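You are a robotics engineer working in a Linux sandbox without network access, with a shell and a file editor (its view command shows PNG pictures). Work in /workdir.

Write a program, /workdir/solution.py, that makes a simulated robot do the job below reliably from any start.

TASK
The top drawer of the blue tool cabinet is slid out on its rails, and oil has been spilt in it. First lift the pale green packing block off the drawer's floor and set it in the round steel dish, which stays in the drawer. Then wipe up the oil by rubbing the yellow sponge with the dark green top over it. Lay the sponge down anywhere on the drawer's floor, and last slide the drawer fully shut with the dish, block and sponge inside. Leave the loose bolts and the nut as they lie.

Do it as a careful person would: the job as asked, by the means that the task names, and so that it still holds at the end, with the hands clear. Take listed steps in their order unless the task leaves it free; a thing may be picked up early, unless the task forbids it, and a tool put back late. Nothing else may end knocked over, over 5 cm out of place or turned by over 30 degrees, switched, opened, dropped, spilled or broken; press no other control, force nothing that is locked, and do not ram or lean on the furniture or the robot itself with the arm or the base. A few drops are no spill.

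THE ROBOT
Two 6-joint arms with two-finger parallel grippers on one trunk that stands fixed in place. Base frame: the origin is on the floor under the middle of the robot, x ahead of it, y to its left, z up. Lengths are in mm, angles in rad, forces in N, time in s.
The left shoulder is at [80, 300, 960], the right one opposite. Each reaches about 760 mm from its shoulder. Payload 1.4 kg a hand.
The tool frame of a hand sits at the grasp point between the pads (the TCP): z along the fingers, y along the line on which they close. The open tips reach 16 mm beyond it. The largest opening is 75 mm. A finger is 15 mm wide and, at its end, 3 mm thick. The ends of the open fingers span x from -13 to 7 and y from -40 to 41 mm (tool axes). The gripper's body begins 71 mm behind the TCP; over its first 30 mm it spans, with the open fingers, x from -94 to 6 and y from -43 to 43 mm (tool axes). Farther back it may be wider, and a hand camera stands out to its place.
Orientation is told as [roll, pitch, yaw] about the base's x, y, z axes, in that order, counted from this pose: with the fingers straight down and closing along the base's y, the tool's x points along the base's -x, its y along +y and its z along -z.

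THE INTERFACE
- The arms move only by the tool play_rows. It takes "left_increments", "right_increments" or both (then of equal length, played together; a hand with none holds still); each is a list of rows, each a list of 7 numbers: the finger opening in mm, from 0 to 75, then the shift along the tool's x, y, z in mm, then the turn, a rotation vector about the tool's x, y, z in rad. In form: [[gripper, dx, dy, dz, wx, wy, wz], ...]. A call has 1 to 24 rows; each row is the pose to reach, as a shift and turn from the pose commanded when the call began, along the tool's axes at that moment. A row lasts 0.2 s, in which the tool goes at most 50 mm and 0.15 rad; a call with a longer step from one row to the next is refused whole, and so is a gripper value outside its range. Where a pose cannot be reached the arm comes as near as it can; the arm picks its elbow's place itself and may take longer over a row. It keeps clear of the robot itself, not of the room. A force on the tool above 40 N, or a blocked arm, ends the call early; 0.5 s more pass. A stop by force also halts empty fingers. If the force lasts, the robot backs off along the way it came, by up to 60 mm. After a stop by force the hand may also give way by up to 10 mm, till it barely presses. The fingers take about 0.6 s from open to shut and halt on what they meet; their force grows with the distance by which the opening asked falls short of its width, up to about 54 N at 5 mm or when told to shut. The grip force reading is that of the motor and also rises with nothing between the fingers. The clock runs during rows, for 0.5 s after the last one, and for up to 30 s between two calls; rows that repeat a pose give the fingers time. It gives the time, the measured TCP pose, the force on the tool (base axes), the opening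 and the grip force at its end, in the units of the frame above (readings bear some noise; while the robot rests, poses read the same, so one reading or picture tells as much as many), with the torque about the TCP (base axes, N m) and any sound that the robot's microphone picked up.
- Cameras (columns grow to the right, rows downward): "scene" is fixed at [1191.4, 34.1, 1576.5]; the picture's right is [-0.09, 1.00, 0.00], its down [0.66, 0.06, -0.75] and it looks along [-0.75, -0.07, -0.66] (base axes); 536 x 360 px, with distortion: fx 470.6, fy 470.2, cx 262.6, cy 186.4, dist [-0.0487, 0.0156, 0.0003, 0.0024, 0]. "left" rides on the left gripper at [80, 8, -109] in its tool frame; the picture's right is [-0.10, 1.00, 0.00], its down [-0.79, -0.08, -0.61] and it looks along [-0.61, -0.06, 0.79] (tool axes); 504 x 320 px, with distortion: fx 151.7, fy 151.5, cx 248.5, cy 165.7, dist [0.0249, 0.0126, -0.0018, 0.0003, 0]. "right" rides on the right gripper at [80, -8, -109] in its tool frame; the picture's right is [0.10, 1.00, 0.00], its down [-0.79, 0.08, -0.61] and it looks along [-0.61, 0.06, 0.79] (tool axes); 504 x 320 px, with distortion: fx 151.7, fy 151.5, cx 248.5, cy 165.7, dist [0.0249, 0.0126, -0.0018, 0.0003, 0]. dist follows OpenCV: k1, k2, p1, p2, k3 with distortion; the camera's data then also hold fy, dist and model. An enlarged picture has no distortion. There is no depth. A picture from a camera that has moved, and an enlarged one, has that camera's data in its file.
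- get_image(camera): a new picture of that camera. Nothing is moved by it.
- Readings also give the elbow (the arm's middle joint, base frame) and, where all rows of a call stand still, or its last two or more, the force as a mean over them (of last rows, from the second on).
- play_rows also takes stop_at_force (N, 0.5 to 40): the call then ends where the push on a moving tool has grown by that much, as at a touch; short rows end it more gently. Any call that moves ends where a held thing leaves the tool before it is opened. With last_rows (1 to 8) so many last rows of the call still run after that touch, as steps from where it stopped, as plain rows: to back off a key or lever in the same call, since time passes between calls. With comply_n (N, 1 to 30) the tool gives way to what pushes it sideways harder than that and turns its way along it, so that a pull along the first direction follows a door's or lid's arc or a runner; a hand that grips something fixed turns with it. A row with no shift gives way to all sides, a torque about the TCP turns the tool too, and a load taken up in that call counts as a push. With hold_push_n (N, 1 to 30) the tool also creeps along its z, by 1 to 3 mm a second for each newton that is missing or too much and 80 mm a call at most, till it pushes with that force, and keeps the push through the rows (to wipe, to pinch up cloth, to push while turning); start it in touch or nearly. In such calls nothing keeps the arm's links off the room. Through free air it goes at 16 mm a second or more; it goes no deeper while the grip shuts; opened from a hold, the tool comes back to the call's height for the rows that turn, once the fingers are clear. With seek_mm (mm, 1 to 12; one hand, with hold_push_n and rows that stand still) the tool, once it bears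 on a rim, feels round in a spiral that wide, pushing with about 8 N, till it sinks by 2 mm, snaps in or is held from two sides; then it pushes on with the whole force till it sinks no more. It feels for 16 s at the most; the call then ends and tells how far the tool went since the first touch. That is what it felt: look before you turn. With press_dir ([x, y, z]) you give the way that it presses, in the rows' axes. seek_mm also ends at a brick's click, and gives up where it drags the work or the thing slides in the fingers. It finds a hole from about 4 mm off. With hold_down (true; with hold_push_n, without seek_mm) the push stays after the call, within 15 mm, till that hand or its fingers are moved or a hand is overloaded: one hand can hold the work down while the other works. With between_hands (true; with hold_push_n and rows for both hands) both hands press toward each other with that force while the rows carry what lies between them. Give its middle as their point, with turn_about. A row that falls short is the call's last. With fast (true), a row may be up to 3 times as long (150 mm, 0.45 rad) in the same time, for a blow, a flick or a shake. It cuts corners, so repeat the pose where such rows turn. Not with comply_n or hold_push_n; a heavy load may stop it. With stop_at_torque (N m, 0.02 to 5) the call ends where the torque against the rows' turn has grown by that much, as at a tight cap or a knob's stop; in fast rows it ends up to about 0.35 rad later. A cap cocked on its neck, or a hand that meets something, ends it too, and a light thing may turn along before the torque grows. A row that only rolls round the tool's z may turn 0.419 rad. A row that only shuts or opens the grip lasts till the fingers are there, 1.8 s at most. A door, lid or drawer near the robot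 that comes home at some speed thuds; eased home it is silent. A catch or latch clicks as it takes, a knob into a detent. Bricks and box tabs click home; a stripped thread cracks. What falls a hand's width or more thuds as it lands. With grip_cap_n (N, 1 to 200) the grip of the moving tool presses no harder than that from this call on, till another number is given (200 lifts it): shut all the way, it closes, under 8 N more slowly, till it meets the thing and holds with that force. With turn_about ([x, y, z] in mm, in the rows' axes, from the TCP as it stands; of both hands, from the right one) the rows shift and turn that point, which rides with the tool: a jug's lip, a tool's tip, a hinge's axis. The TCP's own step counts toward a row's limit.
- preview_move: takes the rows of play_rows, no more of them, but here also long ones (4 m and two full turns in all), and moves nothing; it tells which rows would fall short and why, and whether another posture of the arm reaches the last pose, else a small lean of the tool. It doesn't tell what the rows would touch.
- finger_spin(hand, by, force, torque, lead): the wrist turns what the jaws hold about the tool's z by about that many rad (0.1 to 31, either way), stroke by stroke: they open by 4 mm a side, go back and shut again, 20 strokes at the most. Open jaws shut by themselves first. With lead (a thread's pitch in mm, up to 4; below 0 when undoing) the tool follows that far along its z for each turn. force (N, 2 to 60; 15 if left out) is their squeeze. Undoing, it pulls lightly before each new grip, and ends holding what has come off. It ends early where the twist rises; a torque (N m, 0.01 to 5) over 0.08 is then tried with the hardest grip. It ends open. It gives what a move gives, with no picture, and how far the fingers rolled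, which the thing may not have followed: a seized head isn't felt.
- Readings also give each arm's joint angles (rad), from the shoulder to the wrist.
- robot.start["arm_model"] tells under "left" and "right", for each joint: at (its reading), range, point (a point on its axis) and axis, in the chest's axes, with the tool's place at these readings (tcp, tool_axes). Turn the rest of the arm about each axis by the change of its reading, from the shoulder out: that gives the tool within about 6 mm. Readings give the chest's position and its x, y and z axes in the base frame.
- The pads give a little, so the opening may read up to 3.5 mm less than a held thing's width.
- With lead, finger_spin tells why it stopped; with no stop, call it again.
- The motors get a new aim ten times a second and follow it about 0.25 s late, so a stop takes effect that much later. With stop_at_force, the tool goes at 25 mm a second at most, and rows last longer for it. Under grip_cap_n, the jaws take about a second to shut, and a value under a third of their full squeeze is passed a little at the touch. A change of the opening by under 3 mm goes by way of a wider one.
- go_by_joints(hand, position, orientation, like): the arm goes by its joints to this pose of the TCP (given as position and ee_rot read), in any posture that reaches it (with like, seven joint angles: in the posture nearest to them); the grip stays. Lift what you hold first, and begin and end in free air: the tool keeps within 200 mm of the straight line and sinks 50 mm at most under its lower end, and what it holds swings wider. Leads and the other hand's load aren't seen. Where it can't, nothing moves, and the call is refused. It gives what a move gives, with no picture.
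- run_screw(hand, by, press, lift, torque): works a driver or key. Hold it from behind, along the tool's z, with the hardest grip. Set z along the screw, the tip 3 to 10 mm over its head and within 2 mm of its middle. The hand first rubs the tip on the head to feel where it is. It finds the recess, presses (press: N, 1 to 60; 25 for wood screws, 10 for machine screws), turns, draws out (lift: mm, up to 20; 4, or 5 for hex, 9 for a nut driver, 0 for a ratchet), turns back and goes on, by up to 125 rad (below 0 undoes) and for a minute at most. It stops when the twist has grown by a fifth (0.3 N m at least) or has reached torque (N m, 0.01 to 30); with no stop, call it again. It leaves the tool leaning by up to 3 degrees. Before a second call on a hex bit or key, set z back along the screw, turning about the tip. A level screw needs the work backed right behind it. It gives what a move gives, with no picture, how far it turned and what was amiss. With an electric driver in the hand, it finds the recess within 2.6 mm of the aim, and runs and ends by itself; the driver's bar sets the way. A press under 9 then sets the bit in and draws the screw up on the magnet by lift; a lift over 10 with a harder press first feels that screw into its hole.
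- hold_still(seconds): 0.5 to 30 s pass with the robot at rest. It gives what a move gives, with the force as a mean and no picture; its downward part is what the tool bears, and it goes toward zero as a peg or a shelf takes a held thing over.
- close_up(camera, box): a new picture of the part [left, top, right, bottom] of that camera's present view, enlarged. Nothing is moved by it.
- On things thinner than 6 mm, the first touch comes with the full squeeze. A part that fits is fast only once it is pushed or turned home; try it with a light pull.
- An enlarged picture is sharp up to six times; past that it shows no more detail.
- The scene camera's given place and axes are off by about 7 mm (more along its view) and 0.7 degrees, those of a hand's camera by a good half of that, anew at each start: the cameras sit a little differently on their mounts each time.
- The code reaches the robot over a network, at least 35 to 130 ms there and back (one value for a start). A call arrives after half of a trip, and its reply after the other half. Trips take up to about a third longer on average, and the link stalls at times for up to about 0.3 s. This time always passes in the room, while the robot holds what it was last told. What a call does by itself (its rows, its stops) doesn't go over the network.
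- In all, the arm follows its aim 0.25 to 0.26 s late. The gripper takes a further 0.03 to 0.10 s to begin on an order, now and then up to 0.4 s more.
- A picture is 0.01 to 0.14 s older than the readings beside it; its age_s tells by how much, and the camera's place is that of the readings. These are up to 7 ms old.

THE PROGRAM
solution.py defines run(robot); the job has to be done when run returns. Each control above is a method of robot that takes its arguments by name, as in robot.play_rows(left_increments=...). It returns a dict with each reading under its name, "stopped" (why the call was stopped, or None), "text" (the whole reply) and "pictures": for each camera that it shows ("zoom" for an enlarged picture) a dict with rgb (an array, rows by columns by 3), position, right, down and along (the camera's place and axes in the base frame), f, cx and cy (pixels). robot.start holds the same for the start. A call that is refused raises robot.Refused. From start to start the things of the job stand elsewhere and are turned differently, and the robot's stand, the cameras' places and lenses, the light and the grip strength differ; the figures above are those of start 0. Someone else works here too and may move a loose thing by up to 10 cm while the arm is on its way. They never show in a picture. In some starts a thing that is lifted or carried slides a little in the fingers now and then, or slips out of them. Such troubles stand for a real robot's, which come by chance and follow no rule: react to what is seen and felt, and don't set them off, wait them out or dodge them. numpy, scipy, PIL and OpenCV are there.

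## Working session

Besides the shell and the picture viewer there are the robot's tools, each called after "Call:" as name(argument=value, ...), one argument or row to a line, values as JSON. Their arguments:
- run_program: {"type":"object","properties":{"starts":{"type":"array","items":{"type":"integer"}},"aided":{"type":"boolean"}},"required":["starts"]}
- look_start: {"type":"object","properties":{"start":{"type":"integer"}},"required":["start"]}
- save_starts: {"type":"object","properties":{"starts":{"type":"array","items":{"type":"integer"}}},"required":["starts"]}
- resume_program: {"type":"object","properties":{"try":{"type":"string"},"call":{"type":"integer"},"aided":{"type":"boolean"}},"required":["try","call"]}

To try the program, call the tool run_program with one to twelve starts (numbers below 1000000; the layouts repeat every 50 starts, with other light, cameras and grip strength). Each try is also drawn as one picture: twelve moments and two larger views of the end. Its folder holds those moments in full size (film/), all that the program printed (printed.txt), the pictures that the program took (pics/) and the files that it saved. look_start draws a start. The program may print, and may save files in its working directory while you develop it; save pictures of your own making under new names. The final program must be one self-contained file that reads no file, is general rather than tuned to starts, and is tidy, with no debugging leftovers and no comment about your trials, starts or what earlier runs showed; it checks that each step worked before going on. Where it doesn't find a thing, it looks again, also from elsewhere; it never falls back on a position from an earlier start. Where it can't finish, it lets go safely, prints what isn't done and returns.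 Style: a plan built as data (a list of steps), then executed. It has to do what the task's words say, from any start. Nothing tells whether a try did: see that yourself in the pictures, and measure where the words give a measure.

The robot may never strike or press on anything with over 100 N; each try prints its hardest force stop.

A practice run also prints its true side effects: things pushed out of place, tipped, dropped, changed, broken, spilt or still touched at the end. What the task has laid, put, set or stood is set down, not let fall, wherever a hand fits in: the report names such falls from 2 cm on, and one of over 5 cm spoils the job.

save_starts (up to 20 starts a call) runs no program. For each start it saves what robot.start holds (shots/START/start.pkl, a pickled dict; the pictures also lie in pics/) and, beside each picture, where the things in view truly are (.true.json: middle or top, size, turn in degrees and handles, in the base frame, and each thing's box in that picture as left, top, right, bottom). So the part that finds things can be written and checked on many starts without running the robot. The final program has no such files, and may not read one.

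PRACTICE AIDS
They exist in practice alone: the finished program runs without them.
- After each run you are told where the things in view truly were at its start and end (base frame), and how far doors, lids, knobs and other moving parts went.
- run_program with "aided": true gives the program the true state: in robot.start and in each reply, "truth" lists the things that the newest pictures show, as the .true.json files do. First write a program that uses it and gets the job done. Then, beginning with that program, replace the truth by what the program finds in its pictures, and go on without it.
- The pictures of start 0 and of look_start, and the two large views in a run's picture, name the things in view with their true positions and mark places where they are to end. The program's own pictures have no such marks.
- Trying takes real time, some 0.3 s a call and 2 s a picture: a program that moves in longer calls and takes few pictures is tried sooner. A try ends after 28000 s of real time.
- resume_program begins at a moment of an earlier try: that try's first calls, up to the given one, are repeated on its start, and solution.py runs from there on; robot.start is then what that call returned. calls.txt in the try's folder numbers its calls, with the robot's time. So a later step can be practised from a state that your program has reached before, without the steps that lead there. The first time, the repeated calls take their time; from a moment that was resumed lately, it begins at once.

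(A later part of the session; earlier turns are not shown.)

```bash
cd /workdir/dev; cat arm.py plan.py
```

```text
class Setback(Exception):
    """A step went wrong; it may be tried afresh."""


class Impasse(Exception):
    """A step can't be done with care, however often it is tried."""


class Hand:
    """One arm. Its poses are told in the scene camera's frame, from which its readings differ by `shift`."""

    def __init__(self, robot, side):
        self.robot, self.side, self.kin = robot, side, Kinematics(robot.start, side)
        self.opening, self.load, self.parked = OPEN, None, False
        self.shift, self.mount = np.zeros(3), np.zeros(3)
        self.note(robot.start)

    def note(self, reply):
        pos, self.rot = tool_pose(reply, self.side)
        self.pos, self.force = pos - self.shift, np.array(reply[self.side + "_force"])
        self.width, self.text = reply[self.side + "_width"], reply.get("text", "")

    def register(self, change):
        self.shift, self.pos, self.kin.base = self.shift + change, self.pos - change, self.kin.base - change

    def outline(self):
        """Groups of balls that enclose the fingers, the gripper, what it holds, its camera and the arm."""
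        balls, count = hand_balls(self.width), len(FINGER)
        groups = [balls[:count], balls[count:2 * count], balls[2 * count:-4], balls[-4:]]
        groups[:0] = [] if self.load is None else [self.load]
        joints = self.kin.joints(self.kin.inverse(self.pos, self.rot)[0])
        return ([np.c_[group[:, :3] @ self.rot.T + self.pos, group[:, 3]] for group in groups]
                + [np.c_[joints[i:i + 2], [42, 42]] for i in range(3)])

    def view(self):
        view = View(self.robot.get_image(camera=self.side)["pictures"][self.side])
        view = view.corrected(np.zeros(3), self.rot @ self.mount - self.shift)
        view.cover(self.outline()[:-4], 2)
        return view

    def clearance(self, obstacles, pos, rot, opening, landing=True):
        """Per pose: the least gap (mm) to the obstacles, and the room (rad) left in the joints.

        In a landing the fingertips and what they hold may come down to the floor."""
        balls = hand_balls(opening)
        may_land = balls[:, 2] > -30
        if self.load is not None:
            balls, may_land = np.vstack([balls, self.load]), np.r_[may_land, [True] * len(self.load)]
        posture, room = self.kin.inverse(pos, rot)
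        _, elbow, pitch, wrist = np.moveaxis(self.kin.joints(posture), -2, 0)
        arm = np.stack([wrist, pitch, 0.7 * pitch + 0.3 * elbow], -2)
        points = np.concatenate([pos[..., None, :] + balls[:, :3] @ np.swapaxes(rot, -1, -2), arm], -2)
        floor = np.where(np.r_[may_land & landing, [False] * 3], np.inf, points[..., 2] - FLOOR)
        sizes = np.r_[balls[:, 3] + 0.05 * np.linalg.norm(balls[:, [0, 2]], axis=1), [ARM_RADIUS] * 3]
        return (np.minimum(obstacles.distance(points), floor) - sizes).min(-1), room

    def play(self, positions, rotations=None, push=None, **options):
        """Pass through these poses, pressing down with `push` newtons (below 0: pulling up) if given."""
        positions = np.atleast_2d(positions)
        rotations = np.broadcast_to(self.rot if rotations is None else rotations, (len(positions), 3, 3))
        positions = self.kin.within_reach(positions, rotations)
        pos, rot, self.parked = self.pos, self.rot, False
        for first in range(0, len(positions), 24):
            places, axes = positions[first:first + 24], rotations[first:first + 24]
            rows = np.c_[np.full(len(places), self.opening), (places - pos) @ rot, Rotation.from_matrix(rot.T @ axes).as_rotvec()]
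            if push:
                options.update(hold_push_n=abs(push), press_dir=(-np.sign(push) * UP @ rot).tolist())
            reply = self.robot.play_rows(**{self.side + "_increments": rows.tolist()}, **options)
            self.note(reply)
            if reply["stopped"]:
                raise Setback(f"the {self.side} arm stopped: {reply['stopped']}")
            pos, rot = places[-1], axes[-1]

    def line(self, pos, rot=None, step=15.0, **options):
        spin = Rotation.from_matrix((self.rot if rot is None else rot) @ self.rot.T).as_rotvec()
        count = int(max(np.linalg.norm(pos - self.pos) / step, np.linalg.norm(spin) * 180 / step)) + 1
        share = np.arange(1, count + 1)[:, None] / count
        self.play(self.pos + share * (pos - self.pos), turn(share * spin) @ self.rot, **options)

    def settle(self, pos, rot, within=1.5):
        """Go to a pose and work off what friction and sag leave of the way."""
        for _ in range(5):
            self.line(pos, rot, step=5)
            if np.linalg.norm((pos - self.pos) * [1, 1, 0.5]) < within:
                break

    def rise(self, height, stride=8):
        """Go straight up, at first in short strides, since a joint that sticks makes the hand swerve."""
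        start, rot = self.pos, self.rot
        for _ in range(3 + 40 // stride):
            risen = self.pos[2] - start[2]
            if risen < height - 5:
                self.line(start + min(risen + max(risen, stride), height) * UP, rot, step=7)

    def touch_down(self):
        """Sink until the hand, or what it holds, bears lightly on something."""
        for _ in range(8):
            height = self.pos[2]
            self.play([self.pos] * 7, push=3)
            if height - self.pos[2] < 6:
                break

    def slide(self, goals, rot, force):
        """Press down and follow the goals in short steps, unless the fingers stick fast or slip off what they press on."""
        self.play([self.pos] * 6, push=force)
        level, lead = self.pos[2], np.zeros(3)
        for goal in np.repeat(self.kin.within_reach(np.array(goals), rot), 12, axis=0):
            way = (goal - self.pos) * LEVEL
            if np.linalg.norm(way) > 7 and self.pos[2] > level - 9 and np.linalg.norm(lead) < 50:
                aim = self.kin.within_reach(self.pos + way * min(1, 20 / np.linalg.norm(way)), rot)
                self.line(aim, rot, step=4.1, push=force)
                lead += (aim - self.pos) * LEVEL
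        end, steps = self.pos, int(np.linalg.norm(lead) / 12)
        for _ in range(steps):
            if (end - self.pos) @ lead < 3 * np.linalg.norm(lead):
                self.line(self.pos - 0.8 * lead / steps, step=5)

    def withdraw(self, obstacles):
        """Take the weight off the fingers and draw them back lengthways, since a soft thing clings to rising fingers."""
        start, rot = self.pos, self.rot
        for _ in range(7):
            if self.pos[2] < start[2] + 2:
                self.line(start * LEVEL + (self.pos[2] + 8) * UP, rot, step=4.1)
        places = self.pos - 38 * self.rot[:, 2] * [[1, 1, 1], [0.5, 0.5, 1], [0, 0, 1]]
        gap, _ = self.clearance(obstacles, places, np.tile(self.rot, (3, 1, 1)), self.width)
        self.line(places[np.argmax(np.minimum(gap, 10) + [2, 1, 0])], step=5)

    def grip(self, opening, force=200):
        self.opening = opening
        self.play([self.pos] * 6, grip_cap_n=force)

    def route(self, obstacles, goal, margin=25.0):
        """Go to a posture by the joints, with the shoulder raised wherever the way would pass too near."""
        here = self.kin.inverse(self.pos, self.rot)[0]
        share, lifts = np.linspace(0, 1, 31), np.arange(0, 0.7, 0.01)
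        direct, raised = here + share[:, None] * (goal - here), np.array([0, -1, 0, 0, 0, 0])
        poses = self.kin.forward(direct[:, None] + lifts[:, None] * raised)
        gap = self.clearance(obstacles, *poses, max(self.opening, self.width), landing=False)[0]
        along = np.r_[0, np.cumsum(np.linalg.norm(np.diff(poses[0][:, 0], axis=0), axis=1))]
        need = np.minimum(margin, np.minimum(gap[0, 0] + 0.25 * along, gap[-1, 0] + 0.25 * (along[-1] - along)) - 3)
        lift = np.where(gap < need[:, None], lifts + lifts[1], 0).max(1)
        lift = np.minimum(np.maximum.accumulate(lift), np.maximum.accumulate(lift[::-1])[::-1])
        path = np.vstack([here, direct + lift[:, None] * raised, goal])
        pos, rot = self.kin.forward(path)
        turned = Rotation.from_matrix(rot[1:] @ np.swapaxes(rot[:-1], 1, 2)).magnitude()
        rows = np.r_[0, np.cumsum(np.maximum(np.linalg.norm(np.diff(pos, axis=0), axis=1) / margin, turned / 0.1))]
        at = np.linspace(0, rows[-1], int(rows[-1]) + 3)[1:]
        self.play(*self.kin.forward(np.stack([np.interp(at, rows, joint) for joint in path.T], 1)))

    def go(self, obstacles, pos, rot, margin=25.0, within=4.0):
        self.route(obstacles, self.kin.inverse(pos, rot)[0], margin)
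        if np.linalg.norm(pos - self.pos) > within:
            self.settle(pos, rot, within)

    def standoff(self, obstacles, pos, rot, height):
        """The position nearest to `height` above a pose that leaves a wide gap all round."""
        side = np.arange(-60, 61, 12)
        shifts = np.stack(np.meshgrid(side, side, np.arange(0, 150, 10)), -1).reshape(-1, 3)
        places = pos + height * UP + shifts
        gap, room = self.clearance(obstacles, places, np.tile(rot, (len(places), 1, 1)), max(self.opening, self.width))
        return places[np.argmax(6 * np.minimum(gap, 28) + 1500 * np.minimum(room, 0) - np.linalg.norm(shifts, axis=1))]

    def rest_posture(self, wrist=1.1):
        return np.array([0.3 if self.side == "left" else -0.3, -0.45, 2.0, wrist, 0, 0])

    def park(self, obstacles):
        """Rise clear of whatever is at the fingers, and go where the arm hides nothing."""
        if not self.parked:
            self.rise(50, 14)
            self.route(obstacles, self.rest_posture())
            self.parked = True

    def calibrate(self, obstacles):
        """Learn how the camera sits on its mount, from the shut fingers seen against the ceiling."""
        self.opening = 0.0
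        for wrist in (0.0, -0.3, 0.3):
            self.route(obstacles, self.rest_posture(wrist))
            view = self.view()
            offset = find_tips(view, self.pos + self.rot @ [7, 0, 15])
            if offset is not None:
                self.mount -= offset @ view.axes[:2] @ self.rot
                break
        self.opening = OPEN
        self.route(obstacles, self.rest_posture())
        self.parked = True


PAD = np.array([[x, y, z] for y in (-0.5, 0.5) for z, back in ((16, -11), (6, -16), (-4, -22), (-14, -30))
                for x in np.linspace(back, 7, 4)])
SAFE, PEEK = 4.0, 45.0
WORK_RESERVE = {"block": 2, "sponge": -4}
# Lanes for wiping, each more modest than the last: (margin from the drawer's front, what is cut off each end).
LANE_TRIMS = ((60, 0), (70, 0), (80, 0), (80, 9), (85, 18))


# A grip is chosen among rows of (yaw, pitch, roll, shift lengthways, shift across) in the frame of the thing.
Grip = collections.namedtuple("Grip", "opening height bite force width rows")
Press = collections.namedtuple("Press", "opening depth force stroke trail lean span scales")
GRIPS = {"block": Grip(54.0, 1, 5, 20, 33, choices([0, np.pi], np.linspace(-0.85, 0.85, 35), [0], [-8, 0, 8], [0])),
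         "sponge": Grip(OPEN, 6, 24, 8, 28, choices([0, np.pi], np.linspace(-0.85, 0.85, 19), [-0.12, 0, 0.12], [-16, -8, 0, 8, 16], [0]))}
PRESSES = {"block": Press(0.0, 1, 5, 170, [8, 4], 0.58, np.array([np.pi, 0.8, 0.6, 14, 3]), [0.35, 0.3, 6, 2]),
           "sponge": Press(30.0, 12, 4, 105, [15, 11], 1.0, np.array([np.pi, 1.0, 0.5, 20, 9]), [0.45, 0.12, 6, 3])}


class Hold:
    """Poses of a hand in the frame of the thing that it takes, whose origin lies on the floor."""

    def __init__(self, offset, axes, opening):
        self.offset, self.axes, self.opening = offset, axes, opening

    @classmethod
    def of(cls, rows, opening, height, bite):
        """With the fingertips at a height, and the lowest `bite` of the pads centred on each row's shift."""
        axes = tool_axes(*rows[:, :3].T)
        pad = PAD @ np.swapaxes(axes, 1, 2)
        weight = np.maximum(pad[..., 2:].min(1, keepdims=True) + bite - pad[..., 2:], 0)
        middle = (weight * pad).sum(1) / weight.sum(1)
        return cls(np.c_[rows[:, 3:] - middle[:, :2], height + tip_depth(axes, opening)], axes, opening)

    def __getitem__(self, index):
        return Hold(self.offset[index], self.axes[index], self.opening)

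    def at(self, centre, axes):
        pos = centre + apply(axes, self.offset)
        return pos, np.broadcast_to(axes @ self.axes, pos.shape + (3,)).copy()

    def load(self, size):
        """Balls in the tool's frame that stand for the thing held."""
        radius = size[2] / 2
        centres = choices([-1, 0, 1], [-1, 1], [0]) * (size / 2 - radius + 2) + radius * UP
        return np.c_[(centres - self.offset) @ self.axes, np.full(len(centres), radius)]


def comfort(hand, obstacles, pos, rot, opening, rise=40.0):
    """The gap round a hand that comes down to a pose; below SAFE, and falling steeply, where it can't."""
    gap, room = hand.clearance(obstacles, pos, rot, opening)
    room = np.minimum(room, hand.kin.inverse(pos + rise * UP, rot)[1])
    return np.minimum(gap, 15) + 2 * np.minimum(gap - SAFE, 0) + 600 * np.minimum(room, 0) + 60 * np.minimum(room - 0.1, 0)


def strain(values, scales):
    return np.square(values / np.asarray(scales)).sum(-1)


def staleness(hand, site, place, rot):
    """How often a hand has already tried to work at a place with turns like these."""
    return sum(np.maximum(1 - np.linalg.norm(rot - tried, axis=(-2, -1)) / 0.5, 0) for side, centre, tried in site.tried
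               if side == hand.side and np.linalg.norm(centre - place) < 20)


def drawback(hand, site, name, pos, rot):
    """What speaks against these poses at a thing: they were tried before, or a wall hides it from the hand's camera."""
    thing, drawer = site.things[name], site.drawer
    eye = drawer.local(pos + 55 * UP + apply(rot, CAMERA))[..., None, :]
    top = drawer.local(thing.world(choices([-0.3, 0.3], [-0.3, 0.3], [1]) * thing.size))
    hidden = blocked(eye, top, drawer.boxes()[:len(SLIDING) + 1]).mean(-1)
    return 6 * staleness(hand, site, thing.centre, rot) + 20 * np.maximum(hidden - 0.25, 0)


def best_of(hands, rate, low, high):
    """The hand and the point of a box with the best merit, and their comfort; `rate` gives both."""
    found = [(*search(lambda x: rate(hand, x)[0], low, high), hand) for hand in hands]
    x, _, hand = max(found, key=lambda entry: entry[1])
    return hand, x[None], rate(hand, x[None])[1][0]


def in_dish(site, x):
    """Poses of the block on the dish's floor, from its turn, two tilts and a shift."""
    axes = turn(np.c_[x[:, 1:3], 0 * x[:, 0]]) @ about_z(x[:, 0]) @ site.things["block"].axes
    return site.dish + np.c_[x[:, 3:5], DISH_BASE + np.abs(axes[:, 2, :2]) @ SIZES["block"][:2] / 2], axes


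def dish_comfort(hand, site, hold, x):
    """The comfort of setting the block in the dish in these ways, and what speaks against each."""
    pos, rot = hold.at(*in_dish(site, x))
    return comfort(hand, site.obstacles("block"), pos + 4 * UP, rot, 48.0, 51), strain(x, [1.8, 0.17, 0.17, 8, 8])
< truncated lines 279-305 >
...(lanes)


def wipe_comfort(hand, site, hold, turns, lanes):
    """The comfort of wiping with the sponge turned by these angles, and what speaks against each."""
    obstacles, axes = site.obstacles("sponge"), about_z(turns) @ site.things["sponge"].axes
    return np.min([comfort(hand, obstacles, *hold.at(end, axes), 45.0, 20) for end in lanes.reshape(-1, 3)], 0), (turns / 1.8) ** 2


def plan_wipe(hand, hold, site):
    """The hand's lanes and its turn for wiping. It trails the sponge behind it, since a pushed sponge jams."""
    turns = np.linspace(-np.pi, np.pi, 181)
    for trim in LANE_TRIMS:
        lanes = wipe_lanes(site, *trim)
        ease, cost = wipe_comfort(hand, site, hold, turns, lanes)
        best = np.argmax(ease - cost)
        if ease[best] > SAFE:
            break
    lanes, rots = hold.at(lanes, about_z(turns[best]) @ site.things["sponge"].axes)
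    middle, rot = lanes.mean((0, 1)), rots[0, 0]
    levers = hand.kin.joints(hand.kin.inverse(middle, rot)[0])[1:3] - middle
    leaning = (levers[:, 2] * [1, 6]) @ levers
    return lanes if leaning @ (lanes[0, 1] - lanes[0, 0]) > 0 else lanes[:, ::-1], rot, ease[best]


class Grasps:
    """The grips of each hand with which the work on a thing can be done, wherever they may take it."""

    def __init__(self, hands, site, name):
        self.site, self.name, self.options = site, name, []
        turns = np.linspace(-np.pi, np.pi, 25)
        if name == "block":
            for hand in hands:
                x, y, _ = hand.kin.base - site.dish
                star = np.array([[0, 0], [1, 0], [0, 1], [-1, 0], [0, -1], [1.6, 0]]) @ [[x, y], [-y, x]] / np.hypot(x, y)
                ways = np.array([[angle, -0.2 * dy, 0.2 * dx, *12 * shift] for angle in turns for dx, dy in star for shift in star])
                self.gather(hand, dish_comfort, ways)
        else:
            for trim in LANE_TRIMS[2:]:
                if sum(work > SAFE for _, _, work, _ in self.options) < 10:
                    lanes, self.options = wipe_lanes(site, *trim), []
                    for hand in hands:
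                        self.gather(hand, wipe_comfort, turns, lanes[[0, len(lanes) // 2, -1]])

    def gather(self, hand, work_comfort, *ways):
        grip = GRIPS[self.name]
        holds = Hold.of(grip.rows, grip.opening, grip.height, grip.bite)
        for index, awkward in enumerate(strain(grip.rows[:, 1:4], [0.45, 0.08, 8])):
            ease, cost = work_comfort(hand, self.site, holds[index], *ways)
            if ease.max() > SAFE - 8:
                self.options.append((hand, holds[index], ease.max(), 0.3 * (ease - cost).max() - awkward))

    def rate(self, options, centres, axes):
        """The comfort of taking the thing with each grip, and the lesser of that and the comfort of working with it."""
        obstacles = self.site.obstacles(self.name)
        taking = np.array([comfort(hand, obstacles, *hold.at(centres, axes), hold.opening) for hand, hold, _, _ in options])
        return taking, np.minimum(taking.T, [work - WORK_RESERVE[self.name] for _, _, work, _ in options]).T

    def best(self):
        """The hand, the hold and their comfort for taking the thing where it lies, and whether that is good enough."""
        thing = self.site.things[self.name]
        taking, ease = self.rate(self.options, thing.centre, thing.axes)
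        merit = [merit - drawback(hand, self.site, self.name, *hold.at(thing.centre, thing.axes)) for hand, hold, _, merit in self.options]
        index = np.argmax(ease + 2 * np.minimum(ease - SAFE - 1, 0) + 6 * np.minimum(taking - SAFE - 1, 0) + merit)
        return (*self.options[index][:2], taking[index]), ease[index] > SAFE + 1

    def prospects(self, centres):
        """How well the thing could be taken at these places, though it turned a little on the way."""
        some, axes = self.options[::len(self.options) // 70 + 1], self.site.things[self.name].axes
        merit = 0.4 * np.minimum([[option[3]] for option in some], 0)
        return np.min([(self.rate(some, centres, about_z(slip) @ axes)[1] + merit).max(0) for slip in (-0.1, 0.1)], 0)


def outside(points, name):
    """How far points, told in a thing's frame, lie outside its outline."""
    beyond = np.abs(points[..., :2]) - SIZES[name][:2] / 2
    return np.linalg.norm(np.maximum(beyond, 0), axis=-1) + np.minimum(beyond.max(-1), 0)


def gap_to(points, name, centres, axes):
    """How far a thing's outline stays from the nearest of some points on the floor."""
    return outside((points - centres[:, None]) @ axes, name).min(1)


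def footing(site, name, centres, axes):
    """The free floor round a thing's outline."""
    inset = choices([-1, 0, 1], [-1, 0, 1], [0]) * (SIZES[name] / 2 - 10)
    return site.free_floor(name, centres[:, None] + inset @ np.swapaxes(axes, -1, -2)).min(1) - 12


def plan_route(site, name, appeal):
    """The corners of a way along the floor to an appealing place: short, clear of things, and dry for the block."""
    thing, drawer = site.things[name], site.drawer
    u, v, _ = drawer.local(thing.centre)
    us, vs = np.arange(FACE + 40 + (u - FACE) % 10, FRONT, 10), np.arange((v + SIDE) % 10 - SIDE, SIDE, 10)
    cells = drawer.world(choices(us, vs, [FLOOR]))
    gap = footing(site, name, cells, thing.axes)
    toll = 1 + np.maximum(12 - gap, 0) / 8 + np.maximum(-gap, 0) + np.maximum(40 - site.floor.room(cells, drawer), 0) / 20
    if name == "block":
        dry = gap_to(site.oil[::len(site.oil) // 400 + 1], name, cells, thing.axes)
        toll += np.maximum(14 - dry, 0) / 8 + np.maximum(2 - dry, 0) / 2
    first, second = spatial.KDTree(cells).query_pairs(23, output_type="ndarray").T
    steps = np.linalg.norm(cells[first] - cells[second], axis=1) * (toll[first] + toll[second]) / 2
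    start = np.linalg.norm(cells - thing.centre, axis=1).argmin()
    cost, before = csgraph.dijkstra(sparse.csr_matrix((steps, (first, second)), (len(cells),) * 2), False, start, True)
    worth = ndimage.minimum_filter(appeal(cells).reshape(len(us), len(vs)), 3).ravel()
    way = [np.argmax(np.minimum(worth, 12) + 3 * np.minimum(worth - SAFE - 1, 0) - cost / 30 - 2 * toll)]
    while before[way[0]] >= 0:
        way.insert(0, before[way[0]])
    bends = cv2.approxPolyDP(cells[way, :2].astype(np.float32), 4, False)[:, 0]
    return np.c_[bends, np.full(len(bends), FLOOR)]


def plan_drag(hands, site, name, way, stroke):
    """Fingertips on the trailing part of a thing's top, and the hand's positions for as much of a way as one stroke covers."""
    thing, press, obstacles = site.things[name], PRESSES[name], site.obstacles(name)
    path = np.linspace(way[:-1], way[1:], 17, axis=1)[:, 1:].reshape(-1, 3)
    path = path[np.logical_and.accumulate(np.linalg.norm(path - way[0], axis=1) < stroke)]
    stations = path[np.linspace(0, len(path) - 1, 6).astype(int)[1:]]
    heading = (stations.mean(0) - way[0]) @ thing.axes[:, :2]
    trail = np.r_[0, 0, 0, -heading / np.linalg.norm(heading) * press.trail]

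    def holds(x):
        return Hold.of(x + trail, press.opening, thing.size[2] - press.depth, 2)

    def rate(hand, x):
        pos, rot = holds(x).at(thing.centre, thing.axes)
        ease = np.minimum(comfort(hand, obstacles, pos, rot, press.opening), comfort(hand, obstacles, pos + 15 * UP, rot, PEEK))
        along = np.maximum([comfort(hand, obstacles, pos + station - thing.centre, rot, press.opening) for station in stations], -25)
        cost = drawback(hand, site, name, pos, rot) + strain(x[:, 1:], press.scales)
        cost += 250 * np.maximum(np.arccos(-rot[:, 2, 2]) - press.lean, 0)
        return ease + 4 * np.minimum(ease - SAFE - 1, 0) + along.mean(0) + 0.5 * along.min(0) - cost, ease

    hand, x, ease = best_of(hands, rate, -press.span, press.span)
    places, rots = holds(x)[0].at(path, thing.axes)
    places = places[np.logical_and.accumulate(comfort(hand, obstacles, places, rots, press.opening) > SAFE - 4)]
    return (hand, holds(x)[0], ease), [*places[15:-1:16], *places[-1:]]


def find_snag(site):
    """The sponge's corner that is caught in a wall, with the way out of that wall; None if it lies free."""
    sponge, drawer = site.things["sponge"], site.drawer
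    points = sponge.world(choices([-0.5, 0.5], [-0.5, 0.5], [0]) * sponge.size)
    normals = np.array([[1.0, 0, 0], [0, 1, 0], [0, -1, 0]])
    depths = drawer.local(points) @ normals.T - [FRONT - drawer.slid, SIDE, SIDE]
    corner, wall = np.unravel_index(depths.argmax(), depths.shape)
    tries = sum(np.linalg.norm(centre - sponge.centre) < 20 for _, centre, _ in site.tried)
    inward = -drawer.axes @ normals[wall]
    return (points[corner] + depths.max() * inward, inward) if depths.max() > max(1 - 3 * tries, -6) else None


def plan_pinch(hands, site):
    """A grip across a corner of the sponge, as deep as there is room for."""
    sponge, obstacles, opening = site.things["sponge"], site.obstacles("sponge"), 70.0

    def rate(hand, x):
        hold = Hold.of(x, opening, 6, 24)
        pos, rot = hold.at(sponge.centre, sponge.axes)
        pads = hold.offset[:, None] + PAD * [1, opening + 2, 1] @ np.swapaxes(hold.axes, 1, 2)
        ease = np.minimum(comfort(hand, obstacles, pos, rot, opening), np.maximum(outside(pads, "sponge"), pads[..., 2] - 30).min(1) + 4)
        bite = -outside(x[:, 3:], "sponge")
        cost = drawback(hand, site, "sponge", pos, rot) + strain(x[:, 1:3], [0.6, 0.3])
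        cost += 80 * np.maximum(np.arccos(-rot[:, 2, 2]) - 0.9, 0)
        return ease + 6 * np.minimum(ease - SAFE - 1, 0) + 2 * np.minimum(bite, 24) + 4 * np.minimum(bite - 12, 0) - cost, ease

    span = np.array([np.pi, 1.1, 0.6, 45, 30])
    hand, x, ease = best_of(hands, rate, -span, span)
    return hand, Hold.of(x, opening, 6, 24)[0], ease + 2


def plan_tug(hand, site, corner, inward):
    """The next pose of a hand that pulls the sponge up: level with this one, and nearer to being over the caught corner."""

    def poses(x):
        return corner * LEVEL + hand.pos[2] * UP + x[:, :2] @ [np.cross(UP, inward), inward], turn(x[:, 2:]) @ hand.rot

    def rate(hand, x):
        pos, rot = poses(x)
        ease = comfort(hand, site.obstacles("sponge"), pos, rot, 10.0, 90)
        far = np.maximum(np.linalg.norm(pos - hand.pos, axis=1) - 30, 0) + np.maximum(130 + FLOOR - hand.pos[2] - 1.6 * x[:, 1], 0)
        return 8 * np.minimum(ease, 12) - 0.7 * np.linalg.norm(x[:, :2], axis=1) - 2 * far - 90 * rot[:, 2, 2] - strain(x[:, 2:], 0.1), ease

    _, x, _ = best_of([hand], rate, [-60, 15, -0.2, -0.2, -0.2], [60, 110, 0.2, 0.2, 0.2])
    pos, rot = poses(x)
    return pos[0], rot[0]


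def out_of_sight(site, centres, axes):
    """How far short the sponge falls of leaving the spill's place in full view of the scene camera."""
    spill = site.floor.points(site.spill, site.drawer)
    sight, spill = site.view.position - spill.mean(0), spill[::len(spill) // 60 + 1]
    return np.minimum(gap_to(np.vstack([spill, spill + sight * SIZES["sponge"][2] / sight[2]]), "sponge", centres, axes) - 25, 0)


def plan_aside(hand, hold, site, near, leeway):
    """Where to lay the sponge down: near a given place, on floor that is seen to be free, and off the spill's place."""
    held, drawer = hand.rot @ hold.axes.T, site.drawer
    axes = about_z(np.arctan2(held[1, 0], held[0, 0]))

    def placed(x):
        return drawer.world(np.c_[x[:, 1:], np.full(len(x), FLOOR)]), about_z(x[:, 0]) @ axes

    def rate(hand, x):
        centres, turned = placed(x)
        ease = np.minimum(comfort(hand, site.obstacles("sponge"), *hold.at(centres, turned), hold.opening),
                          footing(site, "sponge", centres, turned) - 6)
        hidden = np.minimum(site.floor.room(centres, drawer) - 50, 0) + out_of_sight(site, centres, turned)
        return ease + 3 * np.minimum(ease - SAFE - 2, 0) + 0.5 * hidden - strain((centres - near) * LEVEL, leeway) - (x[:, 0] / 0.7) ** 2, ease

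    _, x, ease = best_of([hand], rate, [-1.9, FACE + 60, 60 - SIDE], [1.9, FRONT - drawer.slid - 35, SIDE - 50])
    centres, turned = placed(x)
    return *hold.at(centres[0], turned[0]), ease


def plan_push(hands, site):
    """A hand, and its poses with the shut fingertips on the handle for any distance that the drawer has slid in."""
    drawer, shut = site.drawer, copy.copy(site.drawer)
    shut.slid = TRAVEL

    def poses(x, slid):
        rot = tool_axes(drawer.heading + np.pi + x[:, 1], -x[:, 2] - x[:, 4] * slid / TRAVEL, x[:, 3])
        return drawer.world(np.outer(x[:, 0], [0, 1, 0]) + [HANDLE - slid, 0, HANDLE_Z]) - apply(rot, [-2, 0, TIP]), rot

    def rate(hand, x):
        room = np.min([hand.kin.inverse(*poses(x, slid))[1] for slid in np.linspace(drawer.slid - 45, TRAVEL + 40, 6)], 0)
        gap = np.min([hand.clearance(obstacles, *poses(x, slid), 0.0)[0] for obstacles, slid in
                      ((site.obstacles(), drawer.slid - 45), (site.obstacles(), drawer.slid - 25), (Obstacles(shut), TRAVEL - 25))], 0)
        ease = np.minimum(gap, 20) + 600 * np.minimum(room, 0)
        stale = staleness(hand, site, drawer.origin, poses(x, 0)[1])
        return ease + 100 * np.minimum(room, 0.25) - strain(x - [0, 0, 0.9, 0, 0], [150, 0.26, 0.17, 0.15, 0.15]) - 6 * stale, ease

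    hand, x, ease = best_of(hands, rate, [-260, -0.8, 0.6, -0.5, 0], [260, 0.8, 1.3, 0.5, 0.45])
    return hand, lambda slid: [part[0] for part in poses(x, slid)], ease


def plan_pull(hands, site):
    """A pose of the shut fingertips just behind the top of the drawer's front, from which the arm can draw it out."""
    drawer = site.drawer

    def poses(x):
        rot, tips = tool_axes(*x[:, :3].T), np.outer(x[:, 3], [0, 1, 0]) + [FRONT - drawer.slid - 35, 0, HANDLE_Z - 8]
        return drawer.world(tips) - apply(rot, [0, 0, TIP]), rot

    def rate(hand, x):
        pos, rot = poses(x)
        room = hand.kin.inverse(pos + (drawer.slid + 50) * drawer.axes[:, 0], rot)[1]
        ease = comfort(hand, site.obstacles(), pos, rot, 0.0) + 600 * np.minimum(room - 0.05, 0)
        return ease - strain(x[:, 1:], [0.3, 0.3, 150]), ease

    hand, x, ease = best_of(hands, rate, [-np.pi, -0.8, -0.5, -240], [np.pi, 0.8, 0.5, 240])
    pos, rot = poses(x)
    return hand, pos[0], rot[0], ease


def plan_survey(hands, obstacles, spot):
    """A pose from which a hand's camera looks down on a spot."""

    def poses(x):
        rot = tool_axes(*x[:, :3].T)
        return spot + x[:, 3:] - apply(rot, CAMERA), rot

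    def rate(hand, x):
        pos, rot = poses(x)
        gap, room = hand.clearance(obstacles, pos, rot, OPEN, landing=False)
        aim = -(apply(rot, [-0.3, 0, 0.95]) * x[:, 3:]).sum(1) / np.linalg.norm(x[:, 3:], axis=1)
        ease = np.minimum(gap, 45) + 600 * np.minimum(room - 0.1, 0)
        return ease + 60 * aim - strain(x[:, 3:], [40, 40, 100]), ease

    hand, x, ease = best_of(hands, rate, [-np.pi, -0.9, -0.6, -200, -200, 220], [np.pi, 0.9, 0.6, 200, 200, 400])
    pos, rot = poses(x)
    return hand, pos[0], rot[0], ease
```

```bash
cd /workdir/dev; cat see.py; sed -n 88,122p plan.py
```

```text
def corners(low, high):
    return np.array([[x, y, z] for x in (low[0], high[0]) for y in (low[1], high[1]) for z in (low[2], high[2])], float)


def slab(length, width, radius, heights):
    """Corner points of a rounded rectangle at each of the heights."""
    angle = np.radians([[a + b for b in (0, 45, 90)] for a in (0, 90, 180, 270)])
    centre = np.array([[1, 1], [-1, 1], [-1, -1], [1, -1]]) * [length / 2 - radius, width / 2 - radius]
    flat = (centre[:, None] + radius * np.stack([np.cos(angle), np.sin(angle)], -1)).reshape(-1, 2)
    return np.vstack([np.c_[flat, np.full(len(flat), z)] for z in heights])


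SHAPES = {"block": np.vstack([corners((-36, -20, 0), (36, 20, 0)), corners((-30, -14, 16), (30, 14, 16))])[::2],
          "top": slab(92, 62, 7, (25, 31)), "sponge": slab(92, 62, 7, (2, 31)), "standing": slab(92, 32, 5, (2, 61))}


def refine(residuals, guess, steps, sigmas, scale, rounds=8, expected=None):
    """Robust least squares, with a prior of the given widths round the guess."""
    x, prior = np.array(guess, float), 1 / np.square(sigmas)
    expected = x.copy() if expected is None else expected
    for _ in range(rounds):
        error = residuals(x) / scale
        slope = np.stack([(residuals(x + h) - residuals(x - h)) / (2 * scale * h.sum()) for h in np.diag(steps)], 1)
        weight = 1 / (1 + error ** 2) ** 1.5 * min(1.0, 150 / len(error))
        x -= np.linalg.solve(slope.T @ (slope * weight[:, None]) + np.diag(prior),
                             slope.T @ (error * weight) + prior * (x - expected))
    return x


def blocked(eye, points, boxes):
    """Whether a box lies on the line from the eye to each point."""
    hit = np.zeros(np.broadcast(eye, points).shape[:-1], bool)
    way = points - eye + 1e-6
    for low, high in boxes:
        first, second = (low - eye) / way, (high - eye) / way
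        hit |= np.maximum(np.minimum(first, second).max(-1), 0) < np.minimum(np.maximum(first, second).min(-1), 1)
    return hit


class View:
    """A picture freed of distortion and colour cast, with its camera."""

    def __init__(self, picture):
        rgb, self.f, self.centre = picture["rgb"], picture["f"], np.array([picture["cx"], picture["cy"]])
        self.axes = np.array([picture["right"], picture["down"], picture["along"]], float)
        self.position = np.array(picture["position"], float)
        self.covered = np.zeros(rgb.shape[:2], np.uint8)
        if picture.get("dist") is not None:
            lens = np.array([[self.f, 0, self.centre[0]], [0, self.f, self.centre[1]], [0, 0, 1]])
            true_lens = lens.copy()
            true_lens[1, 1] = picture.get("fy", self.f)
            maps = cv2.initUndistortRectifyMap(true_lens, np.array(picture["dist"], float), None, lens, rgb.shape[1::-1], cv2.CV_32F)
            rgb = cv2.remap(rgb, *maps, cv2.INTER_LINEAR, borderMode=cv2.BORDER_REPLICATE)
            self.covered = cv2.remap(self.covered, *maps, cv2.INTER_NEAREST, borderValue=1)
        self.rgb = rgb
        colour = cv2.GaussianBlur(rgb.astype(np.float32), (0, 0), 0.7)
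        self.light = colour.mean(2)
        grey = (self.light > 25) & (self.light < 230) & (np.ptp(colour, axis=2) < 0.22 * self.light)
        if grey.sum() > 500:
            colour /= np.median(colour[grey] / self.light[grey, None], 0)
        red, green, blue = np.moveaxis(np.log(colour + 8), 2, 0)
        self.green, self.blue = green - red, blue - green
        self.glare = cv2.dilate((colour.max(2) > 225).astype(np.uint8), np.ones((3, 3))) * (self.green < 0.085)

    def corrected(self, tilt, shift):
        view = copy.copy(self)
        view.axes, view.position = self.axes @ turn(tilt).T, self.position + shift
        return view

    def depth(self, points):
        return (points - self.position) @ self.axes[2]

    def project(self, points):
        seen = (points - self.position) @ self.axes.T
        return seen[..., :2] / np.maximum(seen[..., 2:], 1) * self.f + self.centre

    def onto(self, pixels, height):
        way = (pixels - self.centre) / self.f @ self.axes[:2] + self.axes[2]
        return self.position + way * ((height - self.position[2]) / np.minimum(way[..., 2:], -1e-3))

    def sample(self, image, pixels, outside=0.0):
        grid = pixels.reshape(-1, pixels.shape[-2], 2).astype(np.float32)
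        return cv2.remap(image, grid, None, cv2.INTER_LINEAR, borderValue=outside).reshape(pixels.shape[:-1])

    def cover(self, groups, margin):
        """Mark the outline of each group of balls as hidden."""
        ring = about_z(np.arange(8) * np.pi / 4)[:, :, 0] @ self.axes
        for balls in groups:
            points = (balls[:, None, :3] + ring * (balls[:, 3, None, None] + margin)).reshape(-1, 3)
            points = points[self.depth(points) > 15]
            if len(points) > 2:
                cv2.fillConvexPoly(self.covered, cv2.convexHull(self.project(points).astype(np.int32)), 1)

    def shows(self, points, drawer, margin=4.0):
        """Whether each point is in the picture, behind neither the robot nor the furniture."""
        boxes = drawer.boxes()[:len(SLIDING) + 1] + np.array([[-margin], [margin]])
        pixels = self.project(points)
        inside = np.all((pixels > 2) & (pixels < np.array(self.light.shape[::-1]) - 3), -1)
        free = self.sample(self.covered, pixels) == 0
        return inside & free & ~blocked(drawer.local(self.position), drawer.local(points), boxes)

    def blueness(self):
        return np.where(self.blue > 0.02, np.clip((self.blue + self.green - 0.12) / 0.24, 0, 1), 0).astype(np.float32)


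def paint_cabinet(view, drawer, slid=0.0):
    """How blue each pixel would be, with the drawer slid in that far."""
    inner, outer = 204 - slid, 219 - slid
    parts = [[(((-600, -338, 500), (-162, 338, 950)), 255), (((-600, -342, 933), (FACE, 342, 960)), 255),
              (((-600, -330, 960), (-164, 330, 960)), 0), (((-164, -342, 960), (FACE, 342, 969)), 255),
              (((-550, 330, 960), (FACE, 342, 969)), 255), (((-550, -342, 960), (FACE, -330, 969)), 255)],
             [(((-162, -304, 790), (max(inner, -162), 304, 897)), 0)],
             [(((inner, -315, 789), (outer, 315, 931)), 255)], [(((outer, -298, 912), (HANDLE - slid, 298, 927)), 0)]]
    if drawer.local(view.position)[0] > -162:
        parts[0].insert(1, (((-162, -304, 790), (-162, 304, 933)), 0))
    nearest = int(np.searchsorted([-162, max(inner, -162), outer], drawer.local(view.position)[0]))
    rows, columns = view.light.shape
    canvas = np.zeros((3 * rows, 3 * columns), np.uint8)
    for index in [*range(nearest), *range(3, nearest, -1), nearest]:
        for box, value in parts[index]:
            outline = (view.project(drawer.world(corners(*box))) * 3 + 1) * 16
            cv2.fillConvexPoly(canvas, cv2.convexHull(outline.astype(np.int32)), value, cv2.LINE_8, 4)
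    return cv2.resize(canvas, (columns, rows), interpolation=cv2.INTER_AREA).astype(np.float32) / 255


def find_drawer(view):
    """The open drawer, from the blue edges of its front and of the cabinet's top; None if they don't show."""
    blue, cell = view.blueness(), 6
    grid = np.stack(np.meshgrid(np.arange(-300, 1500, cell), np.arange(-1000, 1000, cell), indexing="ij"), -1)
    flat = {z: cv2.GaussianBlur(view.sample(blue, view.project(np.dstack([grid, np.full(grid.shape[:2], z)]))), (0, 0), 1)
            for z in (930, 968)}
    across, back = np.arange(-300, 301, 30), np.arange(-200, -450, -30)
    marks = ([(211, v, 930, 1) for v in across] + [(243, v, 930, -1) for v in across[::2]]
             + [(-158, v, 968, 1) for v in across] + [(-195, v, 968, -1) for v in across[::2]]
             + [(u, v, 968, 1) for u in back for v in (-336, 336)] + [(u, v, 968, -0.5) for u in back for v in (-305, 305)]
             + [(211, v, 930, w) for v, w in ((-308, 2), (308, 2), (-345, -2), (345, -2))])
    marks, best = np.array(marks, float), (0, None)
    for heading in np.radians(np.arange(90, 270, 2)):
        shifts = np.rint((marks[:, :3] @ about_z(heading).T)[:, :2] / cell).astype(int)
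        score = sum(w * flat[int(z)][110 + i:190 + i, 105 + j:230 + j] for (i, j), (_, _, z, w) in zip(shifts, marks))
        if score.max() > best[0]:
            i, j = np.unravel_index(score.argmax(), score.shape)
            best = (score.max(), [*grid[110 + i, 105 + j], heading])
    if best[1] is None:
        return None
    guess = x = np.r_[best[1], 0, 0, 0]

    def painted(x, blur):
        return cv2.GaussianBlur(paint_cabinet(view.corrected([x[3], x[4], 0], x[5] * UP), Drawer(*x[:3])), (0, 0), blur)

    for blur in (4.0, 2.0, 1.2):
        edges = (np.abs(painted(x, blur) - 0.5) < 0.47) & (view.covered == 0)
        if edges.sum() < 500:
            return None
        seen = cv2.GaussianBlur(blue, (0, 0), blur)[edges]
        x = refine(lambda x: painted(x, blur)[edges] - seen, x, [1.5, 1.5, 0.004, 0.002, 0.002, 1.5],
                   [50, 50, 0.1, 0.008, 0.008, 6], 0.2, 5, guess)
    near = (np.abs(painted(x, 4.0) - 0.5) < 0.48) & (view.covered == 0)
    if not np.corrcoef(painted(x, 1.0)[near], blue[near])[0, 1] > 0.55:
        return None
    return Drawer(*x[:3]), np.array([x[3], x[4], 0]), x[5] * UP


def find_slide(view, drawer):
    """How far the drawer has slid in; where the picture leaves that open, as near as may be to what was known."""
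    blue, free = view.blueness(), (view.covered == 0) & (paint_cabinet(view, drawer, TRAVEL) == 0)

    def misfit(slid):
        return np.square(paint_cabinet(view, drawer, slid) - blue)[free].sum() + 0.05 * abs(slid - drawer.slid)

    rough = min(np.linspace(0, TRAVEL, 51), key=misfit)
    return min(np.clip(rough + np.arange(-6, 7), 0, TRAVEL), key=misfit)


class Sighting:
    """How a thing lies on the floor."""

    def __init__(self, size, x, y, yaw):
        self.size, self.centre, self.axes = size, np.array([x, y, FLOOR]), about_z(yaw)

    def world(self, points):
        return points @ self.axes.T + self.centre


def patches(mask):
    _, labels, stats, _ = cv2.connectedComponentsWithStats(cv2.morphologyEx(mask.astype(np.uint8), cv2.MORPH_OPEN, np.ones((3, 3))))
    return [labels == index for index in 1 + np.argsort(-stats[1:, 4])[:8] if stats[index, 4] > 40]


def convex(patch):
    return cv2.fillConvexPoly(np.zeros(patch.shape), cv2.convexHull(cv2.findNonZero(patch.astype(np.uint8))), 1) > 0


def candidates(view, name):
    """Patches of the picture with a thing's colours, each with a shape that it may show and the trust in that."""
    tint = view.blue + 0.61 * view.green
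    smooth = cv2.GaussianBlur(np.where(view.green > 0.07, tint, 0), (0, 0), 1.5)
    least = 0.085 if name == "block" else np.clip(9 / (view.light + 8), 0.1, 0.15)
    green = (view.blue < -0.15 * view.green) & (view.light > 14) & (view.green > least)
    for patch in [*patches(green & (smooth > -0.008 if name == "block" else smooth < 0.008)), *map(convex, patches(green))]:
        depth, hue = np.median(view.green[patch & green]), np.median(tint[patch & green])
        if name == "block" and depth < 0.28 and hue > -0.005:
            yield patch, "block", 1.0
        if name == "sponge" and hue < -0.02:
            yield patch, "top", 1.0
            for vivid in patches(patch & (view.green > 0.55 * np.percentile(view.green[patch], 80)))[:1]:
                yield vivid, "top", 0.85
    if name == "sponge":
        yellow = (view.blue < -0.3) & (view.green > -0.45) & (view.light > 14)
        body = cv2.morphologyEx((yellow | green | (view.light > 190)).astype(np.uint8), cv2.MORPH_CLOSE, np.ones((3, 3)))
        for patch in patches(body):
            if (yellow | green & (tint < -0.02))[patch].mean() > 0.15:
                yield from ((patch, shape, 0.92) for shape in ("sponge", "standing"))


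def fit_shape(view, drawer, patch, shape, base, tcp, dazzled):
    """How well a shape's outline can be laid on a patch, and its pose; with a hand's TCP, that hand's error is fitted too."""
    pivot, level = view.position if tcp is None else tcp, FLOOR + base + shape[:, 2].mean()
    edge = max(cv2.findContours(patch.astype(np.uint8), cv2.RETR_EXTERNAL, cv2.CHAIN_APPROX_NONE)[0], key=len)[:, 0]
    filling = np.maximum(cv2.fillPoly(np.zeros(patch.shape, np.float32), [edge], 1), np.float32(0.8) * dazzled)
    middle, edge = view.onto(np.argwhere(patch).mean(0)[::-1], level), edge[::len(edge) // 150 + 1].astype(float)
    edge = edge[view.shows(view.onto(edge, level), drawer) & (view.sample(dazzled, edge) == 0)]
    if len(edge) < 15:
        return 0.0, None
    size = view.depth(middle) / view.f

    def placed(points, x):
        return (points @ about_z(x[2]).T + [x[0], x[1], FLOOR + base - x[5]] - pivot) @ turn([x[3], x[4], 0]) + pivot

    def overhang(x):
        hull = cv2.convexHull(view.project(placed(shape, x)).astype(np.float32))[:, 0].astype(float)
        normal = (np.roll(hull, -1, 0) - hull)[:, ::-1] * [1, -1]
        normal /= np.linalg.norm(normal, axis=1, keepdims=True)
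        return (edge @ normal.T - (hull * normal).sum(1)).max(1) * size

    def match(x):
        top = placed(choices(np.linspace(-0.85, 0.85, 9), np.linspace(-0.7, 0.7, 5), [1.0]) * shape.max(0), x)
        shown = view.shows(top, drawer, 0)
        filled = view.sample(filling, view.project(top))[shown].mean() if shown.mean() > 0.3 else 0.0
        return filled * np.mean(1 / (1 + (overhang(x) / (3 * scale)) ** 2))

    steps, scale = [0.3, 0.3, 0.005, 0.003, 0.003, 0.3], max(1.0, 0.8 * size)
    sigmas = [300, 300, 3] + ([1e-6] * 3 if tcp is None else [0.04, 0.04, 6])
    starts = [np.r_[refine(lambda x: overhang(np.r_[x, 0, 0, 0]), [*middle[:2], yaw], steps[:3], sigmas[:3], 6.0, 5), 0, 0, 0]
              for yaw in np.arange(4) * np.pi / 4]
    starts.sort(key=lambda x: np.abs(overhang(x)).mean())
    x = max((refine(overhang, guess, steps, sigmas, scale, 10) for guess in starts[:2]), key=match)
    return match(x), x[:3]


def find_thing(view, drawer, name, tcp=None, base=0.0, near=None):
    """The block or the sponge, whichever way up that lies; None if no patch fits."""
    best, glare = (0.55 if name == "block" else 0.66, None), cv2.dilate(view.glare, np.ones((3, 3)))
    for patch, shape, trust in candidates(view, name):
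        middle = view.onto(np.argwhere(patch).mean(0)[::-1], FLOOR + base + SHAPES[shape][:, 2].mean())
        u, v, _ = drawer.local(middle)
        placed = FACE - 30 < u < FRONT + 30 and abs(v) < SIDE + 30 and (near is None or np.linalg.norm(middle - near) < 140)
        if placed and trust > best[0]:
            match, pose = fit_shape(view, drawer, patch, SHAPES[shape], base, tcp, glare * (shape in ("block", "top")))
            if trust * match > best[0]:
                best = (trust * match, Sighting(SIZES[name][[0, 2, 1]] if shape == "standing" else SIZES[name], *pose))
    return best[1]


def find_dish(view, drawer, near=None, reach=130):
    """The middle of the dish, from the round edges of its rim and of its floor; None if they don't stand out."""
    shade = np.log(cv2.GaussianBlur(view.light, (0, 0), 1) + 25)
    spokes = about_z(np.arange(60) * np.pi / 30)[:, :, 0]

    def contrast(circle, width):
        ring = np.array([view.sample(shade, view.project(circle + k * width * spokes)) for k in (-1, 0, 1)])
        slide = width * np.cross(UP, spokes)
        along = np.abs(view.sample(shade, view.project(circle + slide)) - view.sample(shade, view.project(circle - slide)))
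        return np.clip((np.abs(np.diff(ring, axis=0)).sum(0) - along) / 0.25, 0, 1) * view.shows(circle, drawer)

    def score(centres, width):
        rim, base = (centres[:, None] + radius * spokes + height * UP
                     for radius, height in ((DISH_RADIUS - 1, DISH_HEIGHT), (DISH_FLOOR + 1, DISH_BASE)))
        mouth = view.onto(view.project(base), FLOOR + DISH_HEIGHT) - centres[:, None]
        inside = view.shows(base, drawer) & (np.linalg.norm(mouth[..., :2], axis=-1) < DISH_RADIUS - 6)
        return (contrast(rim, width).sum(1) / np.maximum(view.shows(rim, drawer).sum(1), 30)
                + 0.4 * (contrast(base, width) * inside).sum(1) / np.maximum(inside.sum(1), 20))

    centres = drawer.world(choices(np.arange(FACE + 50, FRONT - 55, 4), np.arange(55 - SIDE, SIDE - 55, 4), [FLOOR]))
    if near is not None:
        centres = centres[np.linalg.norm(centres - near, axis=1) < reach]
    centres = centres[score(centres, 5).argmax()] + choices(np.arange(-5, 6), np.arange(-5, 6), [0])
    scores = score(centres, 4)
    return centres[scores.argmax()] if scores.max() > 0.72 else None


def find_tips(view, apex):
    """How far (along the picture's right and down) the wedge of the shut fingers shows from its due place."""
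    across, down = np.meshgrid(np.arange(-28, 28.1, 0.5), np.arange(-36, 36.1, 0.5))
    shade = view.sample(np.log(view.light + 25), view.project(apex) + np.dstack([across, down]) * view.f / view.depth(apex))
    beyond = np.maximum(np.abs(across) - np.interp(down, [0, 15, 20], [2, 6.5, 10]), -down)
    band = (np.abs(beyond) < 2.5) & (down < 20)
    outer, inner = band & (beyond > 0), band & (beyond < 0)
    score = cv2.filter2D(shade, -1, outer / outer.sum() - inner / inner.sum()) * (np.hypot(across, down) < 14)
    return np.array([across.flat[score.argmax()], down.flat[score.argmax()]]) if score.max() > 0.25 else None


class FloorMap:
    """The drawer's floor from above: which cells show, and which stand out as yellowish or bright."""

    CELL = 2.0

    def __init__(self, view, drawer, solids):
        u, v = np.meshgrid(np.arange(FACE - TRAVEL, FRONT, self.CELL), np.arange(-SIDE, SIDE, self.CELL))
        self.cells = np.dstack([u, v, np.full(u.shape, FLOOR)])
        points = drawer.world(self.cells - [drawer.slid, 0, 0])
        self.open, pixels = view.shows(points, drawer, 8), view.project(points)
        view = copy.copy(view)
        view.covered = view.covered.copy()
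        view.cover([np.c_[solid, np.zeros(len(solid))] for solid in solids], 9)
        self.shown = self.open & (view.sample(view.covered, pixels) == 0)

        def relief(image):
            flat = view.sample(image, pixels)
            flat = np.where(self.shown, flat - np.median(flat[self.shown]), 0)
            ground = cv2.medianBlur(np.clip(127 * flat + 127.5, 0, 255).astype(np.uint8), 81) / 127 - 1
            return cv2.GaussianBlur(flat - ground, (0, 0), 1.3) * self.shown

        bright = relief(np.log(view.light + 8))
        self.yellow, self.bright = (relief(view.blue) < -0.04) & (bright > -0.3), bright > 0.3
        self.marks = cv2.morphologyEx((self.yellow | self.bright).astype(np.uint8), cv2.MORPH_CLOSE, np.ones((3, 3)))
        self.free, self.parts = self.depth(self.open), []

    def depth(self, mask):
        return cv2.distanceTransform(np.pad(mask.astype(np.uint8), 1), cv2.DIST_L2, 5)[1:-1, 1:-1] * self.CELL

    def points(self, mask, drawer):
        return drawer.world(self.cells[mask] - [drawer.slid, 0, 0])

    def spill(self):
        """The cells of the broadest patch, if it is broad enough for a spill."""
        depth = self.depth(self.marks)
        labels = cv2.connectedComponents(cv2.morphologyEx(self.marks, cv2.MORPH_OPEN, np.ones((5, 5))))[1]
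        return labels == labels.flat[depth.argmax()] if depth.max() > 16 else None

    def near(self, mask, distance):
        return ndimage.distance_transform_edt(~mask) * self.CELL <= distance

    def along(self, way, drawer):
        """The cells under the corners and the legs of a way."""
        bends = (drawer.local(way) + [drawer.slid, 0, 0] - self.cells[0, 0])[:, :2] / self.CELL
        return cv2.polylines(np.zeros(self.marks.shape, np.uint8), [bends.astype(np.int32)], False, 1) > 0

    def traces(self, zone):
        """The cells of a zone that are oily."""
        return (cv2.morphologyEx(self.marks, cv2.MORPH_OPEN, np.ones((5, 5))) > 0) & zone

    def sort_out(self, zone):
        """Tell the bolts and the nut, bright specks away from where oil may be, from the free floor."""
        _, labels, stats, _ = cv2.connectedComponentsWithStats((self.bright & ~self.near(zone, 5)).astype(np.uint8))
        self.parts = [labels == index for index in 1 + np.flatnonzero(stats[1:, 4] > 25)]

    def posts(self, drawer):
        circles = [cv2.minEnclosingCircle(self.points(part, drawer)[:, :2].astype(np.float32)) for part in self.parts]
        return [(x, y, radius, 12.0) for (x, y), radius in circles if radius < 45]

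    def room(self, points, drawer):
        """How far round each point the floor was in view."""
        column, row, _ = np.moveaxis((drawer.local(points) + [drawer.slid, 0, 0] - self.cells[0, 0]) / self.CELL, -1, 0)
        return ndimage.map_coordinates(self.free, [row, column], order=1)
def dish_comfort(hand, site, hold, x):
    """The comfort of setting the block in the dish in these ways, and what speaks against each."""
    pos, rot = hold.at(*in_dish(site, x))
    return comfort(hand, site.obstacles("block"), pos + 4 * UP, rot, 48.0, 51), strain(x, [1.8, 0.17, 0.17, 8, 8])


def plan_block_place(hand, hold, site):
    def rate(hand, x):
        ease, cost = dish_comfort(hand, site, hold, x)
        return ease - cost, ease

    span = np.array([np.pi, 0.35, 0.35, 14, 14])
    _, x, ease = best_of([hand], rate, -span, span)
    centre, axes = in_dish(site, x)
    return *hold.at(centre[0], axes[0]), ease


def wipe_lanes(site, margin, cut):
    """Where the sponge's middle goes: lanes across the drawer, from the innermost outward, each with its two ends."""
    oil, lanes = site.drawer.local(site.oil), []
    middle, half = (oil[:, 0].min() + oil[:, 0].max()) / 2, max(np.ptp(oil[:, 0]) / 2 - 18, 8)
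    for u in middle + np.linspace(-half, half, int(half / 9) + 2):
        band = oil[np.abs(oil[:, 0] - u) < 20, 1]
        if len(band):
            across = (band.min() + band.max()) / 2 + max(np.ptp(band) / 2 + 3 - cut, 35 - cut / 2) * np.linspace(-1, 1, 21)
            points = site.drawer.world(choices([min(u, FRONT - site.drawer.slid - margin)], across, [FLOOR]))
            points = points[site.free_floor("sponge", points) > 54]
            lanes += [points[[0, -1]]] if len(points) > 3 else []
    if not lanes:
        raise Setback("the sponge has no room on the oil")
    return np.array(lanes)


def wipe_comfort(hand, site, hold, turns, lanes):
    """The comfort of wiping with the sponge turned by these angles, and what speaks against each."""
```

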